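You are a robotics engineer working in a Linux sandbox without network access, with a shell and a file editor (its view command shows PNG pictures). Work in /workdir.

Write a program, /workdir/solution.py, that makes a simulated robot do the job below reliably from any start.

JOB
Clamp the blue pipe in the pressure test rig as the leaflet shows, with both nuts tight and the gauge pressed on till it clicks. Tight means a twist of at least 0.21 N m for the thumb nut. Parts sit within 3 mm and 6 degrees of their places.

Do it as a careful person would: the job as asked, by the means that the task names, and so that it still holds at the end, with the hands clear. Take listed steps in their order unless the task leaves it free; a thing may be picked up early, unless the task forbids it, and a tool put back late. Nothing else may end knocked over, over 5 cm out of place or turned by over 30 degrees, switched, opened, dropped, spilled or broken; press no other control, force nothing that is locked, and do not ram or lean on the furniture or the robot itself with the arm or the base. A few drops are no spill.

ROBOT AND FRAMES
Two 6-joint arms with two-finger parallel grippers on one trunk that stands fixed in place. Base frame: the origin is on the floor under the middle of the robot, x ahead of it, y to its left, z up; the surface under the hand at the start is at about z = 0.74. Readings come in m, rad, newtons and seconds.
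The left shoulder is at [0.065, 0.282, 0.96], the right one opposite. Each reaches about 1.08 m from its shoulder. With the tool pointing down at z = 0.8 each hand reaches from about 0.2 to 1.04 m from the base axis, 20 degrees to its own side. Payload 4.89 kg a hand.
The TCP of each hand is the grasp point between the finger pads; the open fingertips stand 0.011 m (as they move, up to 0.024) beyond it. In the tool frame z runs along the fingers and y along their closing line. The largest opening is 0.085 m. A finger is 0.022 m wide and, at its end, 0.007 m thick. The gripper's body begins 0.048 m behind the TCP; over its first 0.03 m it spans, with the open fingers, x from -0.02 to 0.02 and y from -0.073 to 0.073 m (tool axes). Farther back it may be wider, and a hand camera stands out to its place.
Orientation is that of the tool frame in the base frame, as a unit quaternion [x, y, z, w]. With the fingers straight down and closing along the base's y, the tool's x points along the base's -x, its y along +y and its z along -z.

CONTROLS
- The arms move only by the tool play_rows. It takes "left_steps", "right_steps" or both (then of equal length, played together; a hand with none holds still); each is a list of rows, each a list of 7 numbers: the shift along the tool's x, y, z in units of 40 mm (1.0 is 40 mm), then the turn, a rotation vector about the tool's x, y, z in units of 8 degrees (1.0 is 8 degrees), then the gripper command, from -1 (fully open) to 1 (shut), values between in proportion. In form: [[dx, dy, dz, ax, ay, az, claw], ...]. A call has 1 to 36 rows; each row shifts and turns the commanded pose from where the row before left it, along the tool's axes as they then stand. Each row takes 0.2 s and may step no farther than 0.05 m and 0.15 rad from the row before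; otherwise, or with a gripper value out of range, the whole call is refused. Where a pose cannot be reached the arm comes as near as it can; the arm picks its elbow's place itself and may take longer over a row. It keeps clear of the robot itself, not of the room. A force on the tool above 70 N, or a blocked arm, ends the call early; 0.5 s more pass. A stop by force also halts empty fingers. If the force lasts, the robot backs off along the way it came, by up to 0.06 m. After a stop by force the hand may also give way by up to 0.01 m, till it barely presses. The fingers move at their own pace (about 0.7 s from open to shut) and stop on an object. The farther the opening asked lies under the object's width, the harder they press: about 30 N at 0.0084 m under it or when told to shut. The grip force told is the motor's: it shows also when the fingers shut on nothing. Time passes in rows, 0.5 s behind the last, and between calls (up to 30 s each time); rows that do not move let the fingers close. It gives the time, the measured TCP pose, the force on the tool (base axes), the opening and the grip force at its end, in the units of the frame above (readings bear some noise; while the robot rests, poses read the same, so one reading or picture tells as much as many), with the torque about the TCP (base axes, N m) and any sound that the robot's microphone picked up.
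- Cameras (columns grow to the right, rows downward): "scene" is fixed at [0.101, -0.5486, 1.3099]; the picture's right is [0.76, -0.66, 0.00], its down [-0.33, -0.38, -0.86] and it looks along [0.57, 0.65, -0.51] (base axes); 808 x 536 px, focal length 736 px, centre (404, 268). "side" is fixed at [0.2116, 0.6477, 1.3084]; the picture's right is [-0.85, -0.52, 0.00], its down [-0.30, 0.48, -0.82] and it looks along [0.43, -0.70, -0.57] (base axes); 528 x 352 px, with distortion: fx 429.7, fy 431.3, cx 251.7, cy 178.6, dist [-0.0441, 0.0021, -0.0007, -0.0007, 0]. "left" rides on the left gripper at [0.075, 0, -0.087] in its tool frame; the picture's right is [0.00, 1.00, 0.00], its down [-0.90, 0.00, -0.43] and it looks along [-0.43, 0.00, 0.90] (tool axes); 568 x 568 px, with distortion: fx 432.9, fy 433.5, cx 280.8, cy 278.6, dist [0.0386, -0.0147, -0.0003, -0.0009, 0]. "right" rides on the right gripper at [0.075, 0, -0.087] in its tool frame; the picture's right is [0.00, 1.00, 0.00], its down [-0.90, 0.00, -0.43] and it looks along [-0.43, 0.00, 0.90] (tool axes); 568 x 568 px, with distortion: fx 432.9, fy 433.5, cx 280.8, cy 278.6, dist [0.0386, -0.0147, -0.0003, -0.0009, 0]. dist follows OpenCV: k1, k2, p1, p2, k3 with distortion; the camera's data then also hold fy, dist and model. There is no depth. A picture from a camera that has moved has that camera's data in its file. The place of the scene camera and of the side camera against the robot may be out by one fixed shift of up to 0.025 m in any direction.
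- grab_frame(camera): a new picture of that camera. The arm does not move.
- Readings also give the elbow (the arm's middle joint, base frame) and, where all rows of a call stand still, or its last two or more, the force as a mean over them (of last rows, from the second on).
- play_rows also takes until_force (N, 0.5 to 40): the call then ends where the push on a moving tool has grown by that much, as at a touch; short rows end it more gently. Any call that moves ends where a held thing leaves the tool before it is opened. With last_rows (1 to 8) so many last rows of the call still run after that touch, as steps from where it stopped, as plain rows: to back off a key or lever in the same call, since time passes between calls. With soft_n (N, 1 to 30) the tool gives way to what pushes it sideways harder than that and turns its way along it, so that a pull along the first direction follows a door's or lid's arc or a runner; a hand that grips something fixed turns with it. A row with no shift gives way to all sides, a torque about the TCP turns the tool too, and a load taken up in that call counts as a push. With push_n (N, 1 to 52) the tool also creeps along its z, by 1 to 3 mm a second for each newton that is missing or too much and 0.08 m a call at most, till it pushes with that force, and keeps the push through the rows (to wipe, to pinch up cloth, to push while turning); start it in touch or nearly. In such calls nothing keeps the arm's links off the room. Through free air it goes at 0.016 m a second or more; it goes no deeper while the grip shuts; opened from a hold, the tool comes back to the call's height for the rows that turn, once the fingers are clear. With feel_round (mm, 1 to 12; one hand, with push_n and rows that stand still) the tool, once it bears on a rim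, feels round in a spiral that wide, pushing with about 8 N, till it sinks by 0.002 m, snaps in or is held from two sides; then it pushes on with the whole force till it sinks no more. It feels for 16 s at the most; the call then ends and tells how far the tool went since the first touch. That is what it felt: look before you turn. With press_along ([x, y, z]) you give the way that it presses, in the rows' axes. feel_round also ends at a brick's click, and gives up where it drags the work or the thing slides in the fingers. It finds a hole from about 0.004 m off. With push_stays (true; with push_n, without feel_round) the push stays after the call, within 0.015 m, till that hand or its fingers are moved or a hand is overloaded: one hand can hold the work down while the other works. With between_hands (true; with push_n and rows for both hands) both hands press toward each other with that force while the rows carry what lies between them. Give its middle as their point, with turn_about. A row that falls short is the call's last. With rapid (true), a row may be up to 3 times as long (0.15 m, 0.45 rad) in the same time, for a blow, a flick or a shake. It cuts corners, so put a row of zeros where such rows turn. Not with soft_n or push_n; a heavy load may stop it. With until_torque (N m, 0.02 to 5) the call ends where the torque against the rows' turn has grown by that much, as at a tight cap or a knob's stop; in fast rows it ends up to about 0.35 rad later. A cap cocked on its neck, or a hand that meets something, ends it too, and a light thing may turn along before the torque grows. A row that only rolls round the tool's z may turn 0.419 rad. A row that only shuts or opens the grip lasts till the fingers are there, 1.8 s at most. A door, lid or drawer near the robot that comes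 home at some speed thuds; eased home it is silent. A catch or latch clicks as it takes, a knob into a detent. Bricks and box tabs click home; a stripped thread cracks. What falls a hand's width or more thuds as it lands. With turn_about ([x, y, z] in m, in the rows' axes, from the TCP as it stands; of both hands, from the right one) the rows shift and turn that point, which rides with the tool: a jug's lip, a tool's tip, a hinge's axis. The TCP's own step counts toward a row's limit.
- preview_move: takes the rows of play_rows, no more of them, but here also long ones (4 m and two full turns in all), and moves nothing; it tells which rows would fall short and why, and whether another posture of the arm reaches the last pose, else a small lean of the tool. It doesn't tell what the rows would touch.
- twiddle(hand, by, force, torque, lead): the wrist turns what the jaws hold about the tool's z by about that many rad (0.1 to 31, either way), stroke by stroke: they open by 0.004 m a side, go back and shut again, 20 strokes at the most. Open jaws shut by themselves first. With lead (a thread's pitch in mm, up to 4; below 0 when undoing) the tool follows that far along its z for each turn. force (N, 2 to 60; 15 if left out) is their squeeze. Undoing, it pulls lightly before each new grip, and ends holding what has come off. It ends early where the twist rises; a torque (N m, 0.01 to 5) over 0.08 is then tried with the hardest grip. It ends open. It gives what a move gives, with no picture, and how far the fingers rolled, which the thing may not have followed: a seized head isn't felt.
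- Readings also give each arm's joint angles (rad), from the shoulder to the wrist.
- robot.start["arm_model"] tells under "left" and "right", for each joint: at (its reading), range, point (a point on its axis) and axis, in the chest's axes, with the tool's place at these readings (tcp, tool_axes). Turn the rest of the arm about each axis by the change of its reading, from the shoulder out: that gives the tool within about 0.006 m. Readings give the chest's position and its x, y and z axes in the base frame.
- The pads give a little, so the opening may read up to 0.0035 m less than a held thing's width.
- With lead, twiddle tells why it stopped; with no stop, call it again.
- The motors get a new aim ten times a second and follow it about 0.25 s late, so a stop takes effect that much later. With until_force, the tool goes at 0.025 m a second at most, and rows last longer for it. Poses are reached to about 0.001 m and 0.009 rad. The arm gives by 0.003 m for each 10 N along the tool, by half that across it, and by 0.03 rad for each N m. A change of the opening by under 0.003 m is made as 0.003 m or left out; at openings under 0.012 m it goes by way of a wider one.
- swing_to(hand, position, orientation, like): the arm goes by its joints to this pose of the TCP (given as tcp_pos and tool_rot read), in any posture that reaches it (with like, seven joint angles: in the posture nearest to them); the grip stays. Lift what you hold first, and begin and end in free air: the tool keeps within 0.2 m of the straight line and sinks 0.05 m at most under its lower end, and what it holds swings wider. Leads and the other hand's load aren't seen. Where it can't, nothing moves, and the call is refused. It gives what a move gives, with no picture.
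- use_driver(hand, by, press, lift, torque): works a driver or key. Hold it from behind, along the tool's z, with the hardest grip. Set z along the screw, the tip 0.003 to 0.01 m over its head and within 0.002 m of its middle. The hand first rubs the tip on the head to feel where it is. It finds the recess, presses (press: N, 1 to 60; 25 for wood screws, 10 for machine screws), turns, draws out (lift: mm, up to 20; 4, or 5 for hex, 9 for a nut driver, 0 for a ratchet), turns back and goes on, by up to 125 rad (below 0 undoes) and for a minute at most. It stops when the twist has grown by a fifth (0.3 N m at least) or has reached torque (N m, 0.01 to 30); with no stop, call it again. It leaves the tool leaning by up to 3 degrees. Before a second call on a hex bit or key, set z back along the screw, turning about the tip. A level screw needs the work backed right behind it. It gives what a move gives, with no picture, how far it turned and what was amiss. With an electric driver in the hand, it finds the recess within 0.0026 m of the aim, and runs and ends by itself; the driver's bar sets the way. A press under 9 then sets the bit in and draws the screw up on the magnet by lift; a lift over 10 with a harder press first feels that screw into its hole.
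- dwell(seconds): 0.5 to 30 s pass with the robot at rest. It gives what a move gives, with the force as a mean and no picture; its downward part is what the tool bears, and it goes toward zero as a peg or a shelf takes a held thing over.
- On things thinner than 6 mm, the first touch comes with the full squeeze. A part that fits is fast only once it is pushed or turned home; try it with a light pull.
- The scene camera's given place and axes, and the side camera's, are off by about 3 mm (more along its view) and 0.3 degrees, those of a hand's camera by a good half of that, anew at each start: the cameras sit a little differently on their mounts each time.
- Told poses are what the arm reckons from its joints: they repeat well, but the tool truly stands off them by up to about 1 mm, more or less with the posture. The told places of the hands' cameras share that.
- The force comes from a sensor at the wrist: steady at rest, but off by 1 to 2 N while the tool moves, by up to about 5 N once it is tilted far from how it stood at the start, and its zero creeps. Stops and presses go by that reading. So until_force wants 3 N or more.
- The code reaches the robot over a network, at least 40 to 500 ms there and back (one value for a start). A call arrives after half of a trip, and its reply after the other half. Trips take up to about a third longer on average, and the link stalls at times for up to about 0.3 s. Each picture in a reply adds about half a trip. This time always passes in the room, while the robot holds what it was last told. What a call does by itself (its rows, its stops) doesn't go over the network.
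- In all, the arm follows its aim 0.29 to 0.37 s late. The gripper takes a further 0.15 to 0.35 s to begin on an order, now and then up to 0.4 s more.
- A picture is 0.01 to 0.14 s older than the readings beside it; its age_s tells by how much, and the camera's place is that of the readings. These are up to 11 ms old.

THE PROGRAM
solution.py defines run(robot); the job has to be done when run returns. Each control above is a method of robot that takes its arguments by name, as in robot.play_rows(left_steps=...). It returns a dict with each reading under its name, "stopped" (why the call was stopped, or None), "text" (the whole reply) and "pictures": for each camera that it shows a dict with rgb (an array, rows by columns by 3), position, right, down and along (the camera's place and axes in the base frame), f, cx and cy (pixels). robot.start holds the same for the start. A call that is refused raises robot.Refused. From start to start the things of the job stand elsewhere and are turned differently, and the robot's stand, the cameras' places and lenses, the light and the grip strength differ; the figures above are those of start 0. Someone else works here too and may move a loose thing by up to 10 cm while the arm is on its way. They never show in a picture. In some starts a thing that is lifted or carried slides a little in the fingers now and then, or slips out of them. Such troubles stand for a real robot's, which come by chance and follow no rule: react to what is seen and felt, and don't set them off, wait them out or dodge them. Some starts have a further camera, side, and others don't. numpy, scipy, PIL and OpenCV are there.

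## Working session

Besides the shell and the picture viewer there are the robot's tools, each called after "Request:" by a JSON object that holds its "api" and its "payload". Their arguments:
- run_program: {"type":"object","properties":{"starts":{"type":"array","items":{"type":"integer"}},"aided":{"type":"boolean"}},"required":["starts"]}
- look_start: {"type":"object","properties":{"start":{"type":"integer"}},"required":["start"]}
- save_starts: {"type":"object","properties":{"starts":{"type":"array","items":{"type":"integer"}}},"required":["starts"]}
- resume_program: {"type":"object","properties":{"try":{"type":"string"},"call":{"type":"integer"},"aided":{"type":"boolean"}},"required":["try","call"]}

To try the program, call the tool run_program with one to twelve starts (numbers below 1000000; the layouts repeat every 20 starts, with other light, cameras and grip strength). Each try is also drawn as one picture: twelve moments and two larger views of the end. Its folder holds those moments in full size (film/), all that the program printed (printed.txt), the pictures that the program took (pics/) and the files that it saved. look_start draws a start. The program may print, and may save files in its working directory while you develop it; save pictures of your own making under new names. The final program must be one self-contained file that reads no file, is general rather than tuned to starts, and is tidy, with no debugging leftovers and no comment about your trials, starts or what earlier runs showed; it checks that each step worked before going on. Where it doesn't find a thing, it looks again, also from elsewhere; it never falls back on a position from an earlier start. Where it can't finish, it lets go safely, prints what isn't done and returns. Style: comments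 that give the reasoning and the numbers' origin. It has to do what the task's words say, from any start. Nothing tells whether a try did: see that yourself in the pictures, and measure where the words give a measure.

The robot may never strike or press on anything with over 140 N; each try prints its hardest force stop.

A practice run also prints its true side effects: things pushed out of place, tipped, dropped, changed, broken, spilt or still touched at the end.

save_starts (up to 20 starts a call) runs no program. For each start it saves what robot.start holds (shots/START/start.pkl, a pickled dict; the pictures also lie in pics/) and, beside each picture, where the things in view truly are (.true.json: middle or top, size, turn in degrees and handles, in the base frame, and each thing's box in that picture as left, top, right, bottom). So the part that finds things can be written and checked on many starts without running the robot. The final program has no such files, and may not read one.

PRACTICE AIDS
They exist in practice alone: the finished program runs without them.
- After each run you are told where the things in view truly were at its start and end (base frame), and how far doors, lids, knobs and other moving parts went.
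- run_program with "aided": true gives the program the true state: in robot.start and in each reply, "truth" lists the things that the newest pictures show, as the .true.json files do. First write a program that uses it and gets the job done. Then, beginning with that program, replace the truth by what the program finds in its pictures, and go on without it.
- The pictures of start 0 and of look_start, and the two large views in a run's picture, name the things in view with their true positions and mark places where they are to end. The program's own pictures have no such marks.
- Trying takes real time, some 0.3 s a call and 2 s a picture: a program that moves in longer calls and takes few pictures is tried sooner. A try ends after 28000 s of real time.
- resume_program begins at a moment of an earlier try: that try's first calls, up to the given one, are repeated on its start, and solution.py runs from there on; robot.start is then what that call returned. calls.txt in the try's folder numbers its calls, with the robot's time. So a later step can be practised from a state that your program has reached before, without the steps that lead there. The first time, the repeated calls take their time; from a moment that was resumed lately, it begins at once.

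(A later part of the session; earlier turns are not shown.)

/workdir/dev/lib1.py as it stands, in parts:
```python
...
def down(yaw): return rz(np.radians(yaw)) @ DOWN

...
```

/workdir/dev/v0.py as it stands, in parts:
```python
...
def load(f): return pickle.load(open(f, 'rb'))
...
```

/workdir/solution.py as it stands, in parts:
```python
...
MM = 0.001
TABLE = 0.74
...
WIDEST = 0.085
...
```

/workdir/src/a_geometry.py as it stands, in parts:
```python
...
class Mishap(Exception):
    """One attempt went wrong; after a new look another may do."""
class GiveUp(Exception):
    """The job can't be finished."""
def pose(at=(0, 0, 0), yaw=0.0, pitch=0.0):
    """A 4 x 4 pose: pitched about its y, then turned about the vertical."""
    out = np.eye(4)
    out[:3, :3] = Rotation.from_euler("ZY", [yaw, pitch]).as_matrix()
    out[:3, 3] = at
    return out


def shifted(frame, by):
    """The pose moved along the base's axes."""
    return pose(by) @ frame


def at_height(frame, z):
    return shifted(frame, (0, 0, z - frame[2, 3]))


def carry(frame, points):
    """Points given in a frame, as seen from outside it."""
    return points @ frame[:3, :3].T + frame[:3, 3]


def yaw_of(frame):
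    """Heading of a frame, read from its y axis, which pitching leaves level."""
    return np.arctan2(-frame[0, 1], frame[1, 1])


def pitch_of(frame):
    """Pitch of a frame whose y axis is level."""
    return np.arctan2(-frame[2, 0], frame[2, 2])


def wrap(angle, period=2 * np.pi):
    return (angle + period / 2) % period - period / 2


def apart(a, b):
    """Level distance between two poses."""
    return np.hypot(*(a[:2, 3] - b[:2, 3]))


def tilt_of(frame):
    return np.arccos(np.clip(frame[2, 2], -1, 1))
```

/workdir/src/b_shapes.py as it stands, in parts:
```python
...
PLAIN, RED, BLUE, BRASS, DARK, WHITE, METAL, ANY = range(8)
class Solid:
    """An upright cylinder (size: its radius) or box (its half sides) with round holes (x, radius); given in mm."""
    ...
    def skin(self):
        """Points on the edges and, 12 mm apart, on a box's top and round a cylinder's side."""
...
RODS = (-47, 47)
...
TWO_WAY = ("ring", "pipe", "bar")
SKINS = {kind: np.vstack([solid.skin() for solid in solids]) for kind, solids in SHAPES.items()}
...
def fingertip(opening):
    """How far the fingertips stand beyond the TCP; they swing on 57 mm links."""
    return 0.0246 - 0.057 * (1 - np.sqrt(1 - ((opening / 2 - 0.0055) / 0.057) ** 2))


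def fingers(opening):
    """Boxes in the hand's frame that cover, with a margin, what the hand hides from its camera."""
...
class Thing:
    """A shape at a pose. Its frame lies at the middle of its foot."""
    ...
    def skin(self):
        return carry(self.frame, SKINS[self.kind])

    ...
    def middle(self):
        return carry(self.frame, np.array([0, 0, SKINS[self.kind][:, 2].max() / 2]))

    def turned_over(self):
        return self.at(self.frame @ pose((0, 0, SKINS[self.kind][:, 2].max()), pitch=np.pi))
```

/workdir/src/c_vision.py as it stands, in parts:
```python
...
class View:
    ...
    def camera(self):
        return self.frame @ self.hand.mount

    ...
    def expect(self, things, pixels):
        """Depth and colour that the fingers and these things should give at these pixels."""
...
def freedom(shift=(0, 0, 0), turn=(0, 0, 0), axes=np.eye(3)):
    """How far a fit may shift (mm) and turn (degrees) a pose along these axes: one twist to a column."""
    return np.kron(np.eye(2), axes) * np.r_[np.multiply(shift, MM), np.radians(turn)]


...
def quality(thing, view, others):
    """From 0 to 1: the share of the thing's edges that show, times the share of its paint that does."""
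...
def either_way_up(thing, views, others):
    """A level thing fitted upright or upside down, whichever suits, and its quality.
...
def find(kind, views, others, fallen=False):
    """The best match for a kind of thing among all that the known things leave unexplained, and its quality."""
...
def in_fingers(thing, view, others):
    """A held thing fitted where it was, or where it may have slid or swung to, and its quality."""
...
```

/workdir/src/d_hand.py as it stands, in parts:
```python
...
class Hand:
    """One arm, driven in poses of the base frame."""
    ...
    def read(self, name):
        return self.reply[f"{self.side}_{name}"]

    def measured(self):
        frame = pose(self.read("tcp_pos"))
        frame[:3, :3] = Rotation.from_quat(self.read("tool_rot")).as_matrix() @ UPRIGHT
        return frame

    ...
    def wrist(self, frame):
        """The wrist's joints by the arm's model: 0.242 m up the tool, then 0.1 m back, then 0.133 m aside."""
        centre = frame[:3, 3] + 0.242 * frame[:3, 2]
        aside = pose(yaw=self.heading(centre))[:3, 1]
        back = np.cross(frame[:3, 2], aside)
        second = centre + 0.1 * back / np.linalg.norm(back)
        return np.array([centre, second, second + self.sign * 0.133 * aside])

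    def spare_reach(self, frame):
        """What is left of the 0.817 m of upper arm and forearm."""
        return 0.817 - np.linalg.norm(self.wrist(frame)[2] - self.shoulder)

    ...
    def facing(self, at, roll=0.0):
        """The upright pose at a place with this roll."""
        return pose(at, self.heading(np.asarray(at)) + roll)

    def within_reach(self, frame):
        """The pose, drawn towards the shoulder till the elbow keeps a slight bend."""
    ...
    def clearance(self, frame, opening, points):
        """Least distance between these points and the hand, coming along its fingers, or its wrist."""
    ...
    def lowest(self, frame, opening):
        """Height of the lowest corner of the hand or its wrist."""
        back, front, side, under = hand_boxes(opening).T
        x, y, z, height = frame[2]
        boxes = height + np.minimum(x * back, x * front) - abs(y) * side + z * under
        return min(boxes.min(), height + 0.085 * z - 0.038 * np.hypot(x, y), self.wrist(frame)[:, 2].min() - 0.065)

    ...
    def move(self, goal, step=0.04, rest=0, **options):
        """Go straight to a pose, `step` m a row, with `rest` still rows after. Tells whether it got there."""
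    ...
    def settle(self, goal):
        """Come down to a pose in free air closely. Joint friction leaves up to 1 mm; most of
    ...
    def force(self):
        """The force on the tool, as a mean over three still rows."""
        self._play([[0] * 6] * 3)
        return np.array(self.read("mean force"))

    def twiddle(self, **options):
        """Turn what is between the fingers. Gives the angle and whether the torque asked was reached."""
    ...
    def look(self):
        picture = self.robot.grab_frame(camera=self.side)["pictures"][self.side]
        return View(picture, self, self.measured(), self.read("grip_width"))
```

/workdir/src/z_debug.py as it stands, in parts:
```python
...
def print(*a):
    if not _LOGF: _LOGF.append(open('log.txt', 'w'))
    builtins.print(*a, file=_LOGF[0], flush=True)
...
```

```bash
cd /workdir; grep -h "grip<pick" runs/015_start0/log.txt runs/015_start1/log.txt | head -4 | cut -c1-170; grep -h "shut ring" -B1 runs/015_start{0,1,2,3,5}/log.txt | grep "grip<" | cut -c1-170; grep -h "left the tool" runs/015_start*/log.txt | cut -c1-330 | head -5
cat > src/e_grips.py <<'E'


# In mm: the TCP over the foot in an upright grip, the width then held and the opening to come down with; height and
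# width of the waist, where a fallen part is taken; the foot over the table as the part meets the rig, as it is let go
# and as it sits; and the push (N) that brings it there.
Part = namedtuple("Part", "grip width opening waist girth entry released seated push")
PARTS = dict(ring=Part(28.4, 8.5, 22, 5, 54, 46, 42, 18, 6), pipe=Part(100, 48.5, 75, 80, 49, 46, 28, 28, 12),
             plug=Part(53.5, 9.6, 40, 19, 54, 138, 124, 124, 10), bar=Part(26, 36, 60, 6, 36, 180, 148, 148, 8),
             nut=Part(28.5, 27.5, 55, 10, 27.5, 180, 167, 167, 5), gauge=Part(49, 49.5, 75, 39, 49.5, 176, 162, 162, 8))
# Camera down, the camera would meet the table beyond 42 degrees; camera up, the wrist beyond 55.
PITCHES = np.radians([0, -15, 15, -30, 30, -36, 42, -42, 48, 55])
TURNS = np.radians(np.arange(0, 360, 15))

# `hold` is the hand's pose in the thing's frame; the widths (m) are to come with, to ask for and to expect.
Grip = namedtuple("Grip", "thing hold opening asked width bonus")


def upright_grips(thing):
    """Grips along the part's own axis, in which it can go straight on to the rig. The ring is pinched by its wall."""
    part = PARTS[thing.kind]
    hold = pose((0, 21.8 * MM * (thing.kind == "ring"), part.grip * MM))
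    if tilt_of(thing.frame) < np.radians(40):
        for turn in (0, np.pi) if thing.kind == "bar" else TURNS:
            for opening, bonus in [(part.opening, 16), (part.width + 12, 10)]:
                yield Grip(thing.at(thing.frame @ pose(yaw=turn)), hold, opening * MM, 0, part.width * MM, bonus * MM)


def slanted_grips(thing):
    """Grips across the waist with a level closing line: pitching the hand then stands the part up or lays it down."""
    part = PARTS[thing.kind]
    # The rubber ring is held well enough when squeezed by 10 mm.
    asked, width = (44, 44) if thing.kind == "ring" else (0, part.girth)
    for way_up in (thing, thing.turned_over()) if thing.kind in TWO_WAY else (thing,):
        x, y, z = way_up.frame[2, :3]
        for turn in (0, np.pi) if thing.kind == "bar" else TURNS if abs(z) > 0.99 else np.arctan2(y, x) + (0, np.pi):
            turned = way_up.at(way_up.frame @ pose(yaw=turn))
            for pitch in PITCHES:
                about = pose((0, 0, part.waist * MM), 0, pitch - pitch_of(turned.frame))
                # The pads reach past the waist by `bite`, and may sit off their middle to keep a corner off the table.
                for bite, off in [(12, 0), (7, 0), (4, 0), (4, 3), (4, -3)]:
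                    hold = about @ pose((off * MM, 0, fingertip(width * MM) - bite * MM))
                    yield Grip(turned, hold, min(part.girth + 20, 80) * MM, asked * MM, width * MM, (bite - abs(off)) * MM)


def merit(hand, frame, grip, points):
    """How well the hand fits at a pose, as room (m) less a little for roll and lean; -inf if it doesn't fit.

    A hand stays within 0.3 m of its own side, clear of the other, parked one."""
    if (hand.lowest(frame, grip.width) < TABLE + MM or hand.spare_reach(frame) < 0.015 or abs(hand.roll(frame)) > 2.8
            or min(hand.sign * frame[1, 3], hand.sign * hand.wrist(frame)[0, 1]) < -0.3):
        return -np.inf
    room = hand.clearance(frame, grip.opening, points)
    return min(room, 0.015) + grip.bonus - 0.002 * abs(hand.roll(frame)) - 0.01 * tilt_of(frame) if room > 1.5 * MM else -np.inf


def resting(hand, grip, lying, points):
    """Where and how the gripped part is best set down, upright or lying; None if the hand can't.

    The place is the one with most room on the middle of the table, which both hands reach."""
    pitches = [pitch for pitch in ((np.pi / 2, -np.pi / 2) if lying else (0,))
               if PITCHES.min() - 0.05 < wrap(pitch + pitch_of(grip.hold)) < PITCHES.max() + 0.05]
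    if not pitches:
        return None
    spots = np.mgrid[0.44:0.73:0.02, -0.24:0.25:0.02].reshape(2, -1).T
    room = cKDTree(points[:, :2]).query(spots)[0]
    spot = spots[np.argmax(np.minimum(room, 0.18) - 0.1 * np.linalg.norm(spots - (0.58, 0), axis=1))]
    best = (-np.inf, None)
    for yaw in TURNS[::2]:
        thing = grip.thing.at(pose((*spot, 0), yaw, pitches[0]))
        frame = at_height(thing.frame, TABLE - thing.skin[:, 2].min())
        # Slanted fingertips can't get right down round the flat ring; it may be let go 4 mm over the table.
        score = merit(hand, shifted(frame @ grip.hold, (0, 0, 4 * MM * (thing.kind == "ring"))), grip, points)
        if lying:  # the next grip, leaning towards the part's top, has to fit too
            score += merit(hand, pose((*spot, TABLE + 0.04), yaw + np.pi * (pitches[0] < 0), np.radians(50)), grip, points)
        best = max(best, (score, frame), key=lambda entry: entry[0])
    return best[1]
E
cat > src/f_bench.py <<'E'


RIG_TOP = TABLE + 0.18
# Big, boldly coloured things are looked for first, so that their patches can't pass for smaller ones.
NAMES = ["base", "leaflet", "bar", "pipe", "gauge", "holder", "ring", "plug", "nut 1", "nut 2"]
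# From 0.36 m up a picture covers about 0.35 by 0.55 m; these places cover all that the hands reach.
LOOKOUTS = [(x, y) for x in (0.32, 0.55, 0.76) for y in (-0.56, -0.2, 0.2, 0.56)]
# Qualities of a match: a wrong shape stays under the first, and under the last there is nothing of the kind.
SURE, LIKELY, FAINT = 0.4, 0.35, 0.25


def kind_of(name):
    return name.split()[0]


class Bench:
    """What stands on the table, as the hand cameras have seen it, and how the hands get about over it."""

    def __init__(self, robot):
        self.hands = [Hand(robot, "left"), Hand(robot, "right")]
        self.active = None
        self.things = {}  # on their own, in the base frame
        self.fitted = {}  # in the rig, in its frame

    def others(self, name=None):
        known = dict(self.things)
        if "base" in known:
            known.update({key: part.at(known["base"].frame @ part.frame) for key, part in self.fitted.items()})
        return [thing for key, thing in known.items() if key != name]

    def points(self, name=None):
        return np.vstack([np.zeros((0, 3))] + [thing.skin for thing in self.others(name)])

    def travel(self, hand, goal):
        """Up, across and down, with the hand and its load 20 mm over the rig and over all else near the way."""
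        ends = (hand.aim, goal)
        hang = max(end[2, 3] - min(hand.lowest(end, 0), hand.held(end).skin[:, 2].min() if hand.load else np.inf) for end in ends)
        points = self.points()
        near = cKDTree(np.linspace(hand.aim[:2, 3], goal[:2, 3], 20)).query(points[:, :2])[0] < 0.1
        height = points[near, 2].max(initial=RIG_TOP) + 0.02 + hang
        for stop in [at_height(end, max(height, end[2, 3])) for end in ends] + [goal]:
            stop = hand.within_reach(stop)
            if not np.allclose(stop, hand.aim, atol=0.003):
                hand.go(stop)

    def park(self, hand):
        self.travel(hand, pose((0.45, hand.sign * 0.52, 1.08)))

    def use(self, hand):
        """Give the table to one hand. At its first use it trues up its camera on the rig."""
        if hand is not self.active:
            self.park(self.hands[hand is self.hands[0]])
            self.active = hand
        if not hand.calibrated and "base" in self.things and self.reach(hand, self.things["base"].middle) > 0:
            # Seen from three sides, the rig stays in one place only if the camera's tilt is right.
            base = self.things["base"]
            views = [self.look_down(hand, base.middle, z, roll) for roll, z in [(-1.9, 1.0), (0, 0.97), (1.9, 1.0)]]
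            self.things["base"] = fit(base, views, self.others("base"), spans=(8, 4, 3, 3), mounting=freedom((0.05,) * 3, (0.2,) * 3))
            hand.calibrated = True

    @staticmethod
    def reach(hand, at):
        """Reach to spare over a place at carrying height, on the hand's own side of the table."""
        return min(hand.spare_reach(pose((*at[:2], 1.04))) - 0.015, hand.sign * at[1] + 0.3)

    def hand_for(self, at):
        """The hand at work, unless it would have to stretch for this place and the other would not."""
        hand = max(self.hands, key=lambda hand: min(self.reach(hand, at), 0.03) + 0.02 * (hand is self.active))
        self.use(hand)
        return hand

    def look_down(self, hand, at, z=0.98, roll=0.0):
        self.travel(hand, hand.facing((*at[:2], z), roll))
        if hand.opening < WIDEST:
            hand.grip(WIDEST)
        return hand.look()

    def survey(self):
        """Look over the table with both hands and find everything on it."""
        views = []
        for hand in self.hands:
            self.use(hand)
            views += [self.look_down(hand, (x, hand.sign * 0.22), z) for x, z in [(0.38, 1.1), (0.56, 1.1), (0.72, 1.06)]]
            # The finger pads show where the camera sits on the hand; only the links over them are left out.
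            view = hand.look()
            view.fingers = [Solid(ANY, 24, 60, (20, 30), (0, y)) for y in (-60, 60)]
            fit(Thing("pads", view.frame), [view], [], FIXED, (24, 12, 6, 3, 3), freedom((2, 2, 2)))
        for name in NAMES:
            thing, score = find(kind_of(name), views, self.others())
            if score > SURE:
                self.things[name] = thing
        for name in NAMES:
            # The leaflet and the gauge's holder matter only as things to keep clear of.
            if name not in self.things and not self.locate(name) and name not in ("leaflet", "holder"):
                raise GiveUp(f"the {name} is nowhere to be seen")

    def confirm(self, name, view):
        """Whether a picture shows the thing about where it is thought to be. Its pose is then brought up to date."""
        thing, others = self.things[name], self.others(name)
        level = abs(thing.frame[2, 2]) > 0.9999
        thing = fit(thing, [view], others, ON_TABLE if level else freedom((5, 5, 1), (3, 3, 3)), (12, 6, 3, 3))
        score = quality(thing, view, others)
        if level and thing.kind == "nut" and score < 0.55:
            other, other_score = either_way_up(thing, [view], others)
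            if other.frame[2, 2] * thing.frame[2, 2] < 0 and other_score > score + 0.2:
                thing, score = other, other_score
        if score > LIKELY:
            self.things[name] = thing
        return score > LIKELY

    def locate(self, name):
        """Find a thing: where it was last, then ever farther afield. Every lead gets a close look from two sides."""
        last = self.things.get(name)
        leads, followed, best = [last.middle] if last else [], [], (None, FAINT)
        lookouts = sorted(LOOKOUTS, key=lambda at: np.linalg.norm(at - (last.middle[:2] if last else np.array([0.6, 0]))))
        while (leads or lookouts) and best[1] <= SURE:
            close = bool(leads)
            at = leads.pop() if close else lookouts.pop(0)
            hand, views = self.hand_for(at), []
            for roll in (0, 1.2 * hand.sign) if close else (0,):
                views.append(self.look_down(hand, at, 0.98 if close else 1.1, roll))
                if name in self.things and self.confirm(name, views[-1]):
                    return True
            self.things.pop(name, None)
            followed += [at[:2]] * close
            thing, score = find(kind_of(name), views, self.others(), fallen=kind_of(name) in PARTS)
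            if score <= FAINT:
                continue
            if close and np.linalg.norm(thing.middle[:2] - at[:2]) < 0.06:
                best = max(best, (thing, score), key=lambda entry: entry[1])
            elif all(np.linalg.norm(thing.middle[:2] - other) > 0.02 for other in followed):
                leads.append(thing.middle)
        thing = best[0]
        if thing and name == "base" and last and thing.frame[:3, 0] @ last.frame[:3, 0] < 0:
            thing = thing.at(thing.frame @ pose(yaw=np.pi))  # it looks the same both ways, but its rods keep their nuts
        if thing:
            self.things[name] = thing
        return bool(thing)
E
cat > src/g_job.py <<'E'


# Parts that centre on the part before them, which has a millimetre of play itself, rather than on the rig.
HOSTS = {"plug": "pipe", "gauge": "plug"}
NUTS = {"nut 1": RODS[0], "nut 2": RODS[1]}
LEAD = 1.25  # mm a turn of the M8 rods
NUT_HOME = 160  # mm: the top of the bar
SNUG, TIGHT = 0.07, 0.3  # N m: well over the thread's friction, and well over the 0.21 asked for


class Job(Bench):
    def __init__(self, robot):
        super().__init__(robot)
        self.blocked = []  # poses of the hand in which a grip has failed

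    def seat(self, name, foot=None):
        """A part's pose in the rig, or over it with its foot at another height (mm)."""
        x, y = self.fitted[HOSTS[name]].frame[:2, 3] if name in HOSTS else (NUTS.get(name, 0) * MM, 0)
        return self.things["base"].frame @ pose((x, y, (foot or PARTS[kind_of(name)].seated) * MM))

    def plan(self, name):
        """A hand, a grip, and whether they bring the part to the rig; if not, they stand it up or hand it over first."""
        thing, points = self.things[name], self.points(name)
        seat = self.seat(name)[:3, 3]

        def ranked(hands, grips):
            scored = []
            for grip in grips:
                frame = grip.thing.frame @ grip.hold
                failures = sum(np.allclose(frame, other, atol=0.4) and apart(frame, other) < 0.01 for other in self.blocked)
                for hand in hands:
                    ease = 0.1 * min(self.reach(hand, seat), 0.05) + 0.003 * (hand is self.active)
                    scored.append((merit(hand, frame, grip, points) + ease - 0.02 * failures, hand, grip))
            return [entry[1:] for entry in sorted(scored, key=lambda entry: -entry[0]) if entry[0] > -np.inf]

        for hand, grip in ranked([hand for hand in self.hands if self.reach(hand, seat) > 0], upright_grips(thing)):
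            return hand, grip, True
        choices = ranked(self.hands, [*upright_grips(thing), *slanted_grips(thing)])
        for lying in (False, True):
            for hand, grip in choices:
                if resting(hand, grip, lying, points) is not None:
                    return hand, grip, False
        raise GiveUp(f"the {name} lies where no hand can take it")

    def pick(self, hand, name, grip):
        """Take a part, making sure from just over it and again with the fingers round it that it hasn't been moved."""
        def grasp(back=0.0):
            return self.things[name].frame @ grip.hold @ pose((0, 0, back))

        def check(limit):
            before = grasp()
            if not self.confirm(name, hand.look()) or np.linalg.norm((grasp() - before)[:3, 3]) > limit:
                raise Mishap(f"the {name} is not where it was")

        self.use(hand)
        self.things[name] = grip.thing
        hand.grip(grip.opening)
        # The fingertips, up to 25 mm beyond the TCP, halt another 25 mm short of the part.
        standoff = carry(np.linalg.inv(grip.hold), SKINS[grip.thing.kind])[:, 2].max() + 0.05
        self.travel(hand, grasp(standoff))
        check(0.008)
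        hand.go(hand.within_reach(grasp(standoff - 0.012)))
        if not hand.move(grasp(), step=0.005, until_force=5):
            self.blocked.append(grasp())
            raise Mishap(f"the fingers met something on their way round the {name}")
        check(0.004)
        # The pads centre the part and square it; along them it stays as it was seen.
        frame = np.linalg.inv(grip.hold)
        frame[[0, 2], 3] = (np.linalg.inv(hand.measured()) @ self.things[name].frame)[[0, 2], 3]
        if abs(hand.grip(grip.asked) - grip.width) > 0.004:
            self.blocked.append(grasp())
            hand.grip(grip.opening)
            raise Mishap(f"the fingers did not shut on the {name}")
        hand.load = self.things.pop(name).at(frame)
        hand.go(shifted(hand.aim, (0, 0, 0.02)))

    def follow_load(self, hand, view):
        """Whether the load shows in the fingers. If it has clearly slid, its new pose there is taken over."""
        held, others = hand.held(view.frame), self.others()
        found, score = in_fingers(held, view, others)
        if score > max(LIKELY, quality(held, view, others) + 0.15) and np.linalg.norm(found.skin - held.skin, axis=1).max() > 1.5 * MM:
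            hand.load = found.at(np.linalg.inv(view.frame) @ found.frame)
        return score > FAINT

    def check_load(self, hand):
        view = hand.look()
        if not self.follow_load(hand, view):
            raise Mishap(f"the {hand.load.kind} has slipped")
        return view

    def release(self, hand, name, opening, frame):
        """Open the fingers, taking the part to be at this pose till a look says otherwise."""
        self.things[name], hand.load = hand.load.at(frame), None
        hand.grip(opening)

    def set_down(self, hand, name, grip):
        """Put the load on a free spot of the table, upright if the grip allows."""
        if hand.grip(grip.asked) < grip.width - 0.004:
            below, seat = pose((*hand.held(hand.aim).middle[:2], TABLE)), self.seat(name)
            self.release(hand, name, grip.opening, seat if apart(below, seat) < 0.01 else below)
            raise Mishap(f"the {name} fell out of the fingers")
        points = self.points()
        for rest in (resting(hand, grip, lying, points) for lying in (False, True)):
            if rest is not None:
                for height in (0.04, 0.02):
                    self.travel(hand, shifted(rest @ np.linalg.inv(hand.load.frame), (0, 0, height)))
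                    self.follow_load(hand, hand.look())
                hand.move(at_height(hand.aim, hand.aim[2, 3] - 0.035), step=0.003, until_force=4)
                return self.release(hand, name, grip.opening, rest)

    def let_go(self, hand, name):
        """The last resort: lower the load on to whatever is under it, and open."""
        hand.move(at_height(hand.aim, TABLE), step=0.005, until_force=5)
        self.release(hand, name, WIDEST, hand.held(hand.aim).frame)

    def sight_rig(self, view, name):
        """Measure the rig anew from right over it, so that the arm's own small errors cancel."""
        held = [view.hand.held(view.frame)] if view.hand.load else []
        others = self.others("base") + held
        base = fit(self.things["base"], [view], others, freedom((2, 2, 0), (0, 0, 2)), (8, 4, 3))
        if quality(base, view, others) < FAINT:
            raise Mishap("the rig is not where it was")
        self.things["base"] = base
        if name in HOSTS:
            host = self.fitted[HOSTS[name]]
            host = fit(host.at(base.frame @ host.frame), [view], self.others(HOSTS[name]) + held, freedom((0.3, 0.3, 0)), (3, 3))
            self.fitted[HOSTS[name]] = host.at(np.linalg.inv(base.frame) @ host.frame)

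    def lower(self, hand, goal, force):
        """Go down to a pose till the push rises, giving way to side forces. Tells how far over it the hand stays."""
        zero = hand.force()
        for attempt in range(8):
            before = hand.measured()[2, 3]
            arrived = hand.move(at_height(hand.aim, goal[2, 3] - 0.006), step=0.002, until_force=force)
            now = hand.measured()[2, 3]
            if arrived or now - goal[2, 3] < 1.5 * MM or (attempt and before - now < 0.4 * MM):
                break
            # The arm gives 0.15 mm for each newton across the tool; a little more than that frees the part.
            side = (hand.force() - zero) * (1, 1, 0)
            hand.move(shifted(hand.aim, np.clip(0.2 * MM * side, -MM, MM)))
        return hand.measured()[2, 3] - goal[2, 3]

    def put_on(self, hand, name, grip):
        """Bring the load down on to its seat and let it go."""
        part = PARTS[kind_of(name)]

        def tool(foot, turn):
            return self.seat(name, foot) @ pose(yaw=turn) @ np.linalg.inv(hand.load.frame)

        rods = self.things["base"].skin
        rods = rods[rods[:, 2] > TABLE + 0.05]
        opening = grip.width + 0.014

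        def ease(turn):
            frame = tool(part.released, turn)
            return min(hand.clearance(frame, opening, rods), 0.008) - 0.001 * abs(hand.roll(frame)) - (abs(hand.roll(frame)) > 2.8)

        turn = max((0, np.pi) if name == "bar" else np.radians(np.arange(0, 360, 5)), key=ease)
        # A part that is caught stands a good 10 mm high; only the ring goes on by no more than 4 mm.
        slack = min(6, (part.entry - part.released) / 2) * MM
        for _ in range(3):
            # 25 mm over the rods and 30 mm on, the load hides neither the rig nor the seat from the camera.
            self.travel(hand, tool(205, turn) @ pose((0.03, 0, 0)))
            self.sight_rig(self.check_load(hand), name)
            hand.go(hand.within_reach(tool(205, turn)))
            if part.entry < 170:
                hand.go(tool(part.entry + 22, turn), step=0.005, until_force=10)
            self.check_load(hand)
            hand.settle(tool(part.entry + 5, turn))
            left = self.lower(hand, tool(part.released, turn), part.push)
            if left > slack:
                self.check_load(hand)
                hand.move(hand.aim, rest=3, push_n=10, feel_round=3)
                left = self.lower(hand, tool(part.released, turn), part.push)
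            if left < slack:
                return self.release(hand, name, opening, self.seat(name) @ pose(yaw=turn))
        raise Mishap(f"the {name} doesn't go on")

    def press_ring(self, hand):
        """Push the ring flat on the plate with the fingertips, on both diagonals; there the hand passes the rods."""
        opening = 0.044  # just wider than the spigot
        for turn in np.radians([40, -40]):
            top = self.seat("ring", 28) @ pose((0, 0, fingertip(opening)), turn)
            top = min(top, top @ pose(yaw=np.pi), key=lambda frame: abs(hand.roll(frame)))
            self.travel(hand, at_height(top, RIG_TOP + 0.05))
            hand.grip(opening)
            hand.go(shifted(top, (0, 0, 0.04)), step=0.02)
            hand.move(shifted(top, (0, 0, -0.004)), step=0.003, until_force=10)

    def in_place(self, name):
        """The job's 3 mm and 6 degrees, with one more millimetre for what a look can be off by."""
        offset = np.linalg.inv(self.seat(name)) @ self.things[name].frame
        turn = abs(wrap(yaw_of(offset), np.pi)) if name == "bar" else 0
        return np.linalg.norm(offset[:3, 3]) < 0.004 and max(tilt_of(offset), turn) < np.radians(6)

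    def handle(self, name):
        """One go at a part: on to the rig if it can be, else back on the table."""
        hand, grip, direct = self.plan(name)
        try:
            self.pick(hand, name, grip)
            if direct:
                self.put_on(hand, name, grip)
        finally:
            try:
                if hand.load:
                    self.set_down(hand, name, grip)
            finally:
                if hand.load:
                    self.let_go(hand, name)
        if direct and name == "ring":
            self.press_ring(hand)

    def fit_part(self, name):
        """Bring a part into the rig. Each round begins with a look, so the last one shows that it sits."""
        for _ in range(12):
            try:
                if not self.locate(name):
                    raise GiveUp(f"the {name} is nowhere to be seen")
                if self.in_place(name):
                    self.fitted[name] = self.things.pop(name).at(np.linalg.inv(self.things["base"].frame) @ self.seat(name))
                    return
                self.handle(name)
            except Mishap as mishap:
                print(f"Trying again: {mishap}.")
                if "rig" in str(mishap) and not self.locate("base"):
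                    raise GiveUp("the rig is nowhere to be seen")
        raise GiveUp(f"the {name} could not be brought into place")

    def turn_nut(self, name, most, torque):
        """Screw a nut down by up to `most` rad. Gives the angle and whether the torque was reached."""
        nut = self.fitted[name]
        hand = self.hand_for(self.seat(name)[:3, 3])
        self.sight_rig(self.look_down(hand, self.seat(name)[:3, 3]), name)
        hand.grip(0.045)
        goal = hand.facing(self.seat(name, nut.frame[2, 3] / MM + PARTS["nut"].grip)[:3, 3])
        hand.settle(shifted(goal, (0, 0, 0.02)))
        hand.go(at_height(hand.aim, goal[2, 3]), step=0.005, until_force=5)
        turned, reached = 0, False
        while not reached and turned < most - 0.5:
            angle, reached = hand.twiddle(by=min(most - turned, 31), force=15, torque=torque, lead=LEAD)
            turned += max(angle, 0.5 * (not reached))
        nut.frame[2, 3] = max(NUT_HOME * MM, nut.frame[2, 3] - turned / (2 * np.pi) * LEAD * MM)
        return turned, reached

    def tighten_nuts(self):
        """Run both nuts down, then tighten them by turns, so that the bar stays level."""
        # The 7 mm of thread over the bar take 35 rad, and up to a turn more till the thread catches.
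        self.turn_nut("nut 1", 34, SNUG)
        for name, most in [("nut 2", 55), ("nut 1", 21)]:
            if not self.turn_nut(name, most, SNUG)[1]:
                raise GiveUp(f"{name} doesn't come down on the bar")
        for _ in range(3):
            results = [self.turn_nut(name, 6, TIGHT) for name in ("nut 1", "nut 2")]
            if all(reached and turned < 1 for turned, reached in results):
                return

    def press_gauge(self):
        """Push the gauge home by its rim with the fingertips, 2 mm (some 7 N) at a time, till it clicks."""
        opening = 0.036
        hand = self.hand_for(self.seat("gauge")[:3, 3])
        top = hand.facing(self.seat("gauge", 212)[:3, 3] + (0, 0, fingertip(opening)))
        self.travel(hand, shifted(top, (0, 0, 0.025)))
        hand.grip(opening)
        hand.heard, zero = "", hand.force()[2]
        hand.move(shifted(top, (0, 0, -0.006)), step=0.002, until_force=5)
        for _ in range(10):
            if "snap" in hand.heard or hand.read("force")[2] - zero > 38:
                break
            hand.move(shifted(hand.aim, (0, 0, -0.002)), rest=2)
        hand.go(shifted(top, (0, 0, 0.03)))
        if "snap" not in hand.heard:
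            raise GiveUp("the gauge did not click")

    def steps(self):
        """The leaflet's steps, in its order."""
        yield "find the parts", self.survey
        for name in ["ring", "pipe", "plug", "bar", "nut 1", "nut 2"]:
            yield f"fit the {name}", lambda name=name: self.fit_part(name)
        yield "tighten the nuts", self.tighten_nuts
        yield "fit the gauge", lambda: self.fit_part("gauge")
        yield "press the gauge on", self.press_gauge


def run(robot):
    job = Job(robot)
    steps = list(job.steps())
    try:
        while steps:
            steps[0][1]()
            steps.pop(0)
        print("The pipe is clamped, both nuts are tight and the gauge has clicked on.")
    except (GiveUp, Mishap) as trouble:
        print(f"Stopped: {trouble}. Not done: {', '.join(title for title, _ in steps)}.")
    for hand in job.hands:
        try:
            job.park(hand)
        except Mishap as mishap:
            print(f"Not parked: {mishap}.")
E
```

```text
        39.0 l grip<pick<run [0.4856 0.2632 0.9799] yaw -3 tilt 0.4 F [0.8, 0.1, 0.2] Tz 0.02 w 0.0752 0.1
        45.8 l grip<pick<run [0.486  0.2633 0.7641] yaw -3 tilt 0.3 F [-0.4, 0.8, 2.0] Tz 0.01 w 0.0412 2.6
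        99.9 l grip<pick<run [0.695  0.1038 0.9795] yaw -16 tilt 0.3 F [-0.5, 0.8, 0.2] Tz 0.01 w 0.0756 0.0
       108.2 l grip<pick<run [0.6948 0.1046 0.8397] yaw -16 tilt 0.4 F [-0.4, 0.8, 1.2] Tz 0.01 w 0.05 30.0
        45.8 l grip<pick<run [0.486  0.2633 0.7641] yaw -3 tilt 0.3 F [-0.4, 0.8, 2.0] Tz 0.01 w 0.0412 2.6
        44.7 l grip<pick<run [0.9182 0.2245 0.7655] yaw -4 tilt 0.1 F [-0.1, 0.4, 2.4] Tz 0.01 w 0.0388 2.8
        45.4 l grip<pick<run [0.4532 0.408  0.768 ] yaw 14 tilt 0.3 F [0.0, 0.2, 0.3] Tz 0.0 w 0.0092 32.1
        45.7 l grip<pick<run [0.7146 0.2055 0.766 ] yaw -7 tilt 0.1 F [0.1, 0.5, 2.8] Tz 0.01 w 0.0413 2.3
        46.6 l grip<pick<run [0.4549 0.3189 0.7691] yaw 2 tilt 0.1 F [0.1, 0.3, 0.0] Tz -0.01 w 0.0093 32.7
       287.5 r move<put_on<run [ 0.7694 -0.224   0.9003] yaw 5 tilt 0.3 F [-0.4, -0.3, 0.9] Tz -0.01 w 0.028 2.0 stopped in row 5 (right hand): the held thing left the tool; the commanded pose is now the measured one
       420.9 l move<put_on<run [0.5115 0.0744 1.0034] yaw -57 tilt 0.3 F [-0.1, 0.9, -0.4] Tz 0.0 w 0.0377 0.1 stopped in row 2 (left hand): the held thing left the tool; the commanded pose is now the measured one
       165.8 l move<put_on<run [0.5626 0.1267 0.932 ] yaw -17 tilt 0.1 F [0.7, -1.0, 0.3] Tz -0.02 w 0.0 26.9 stopped in row 6 (left hand): the held thing left the tool; the commanded pose is now the measured one
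       178.6 l move<put_on<run [ 0.4673 -0.0328  0.867 ] yaw -10 tilt 0.1 F [-0.4, -0.1, 0.1] Tz -0.02 w 0.0 23.2 stopped in row 5 (left hand): the held thing left the tool; the commanded pose is now the measured one
        50.2 l move<travel<put_on [0.6723 0.1992 0.9712] yaw -49 tilt 0.3 F [0.2, 0.4, 0.4] Tz 0.02 w 0.0 26.8 heard: thud stopped in row 6 (left hand): the held thing left the tool; the commanded pose is now the measured one
```

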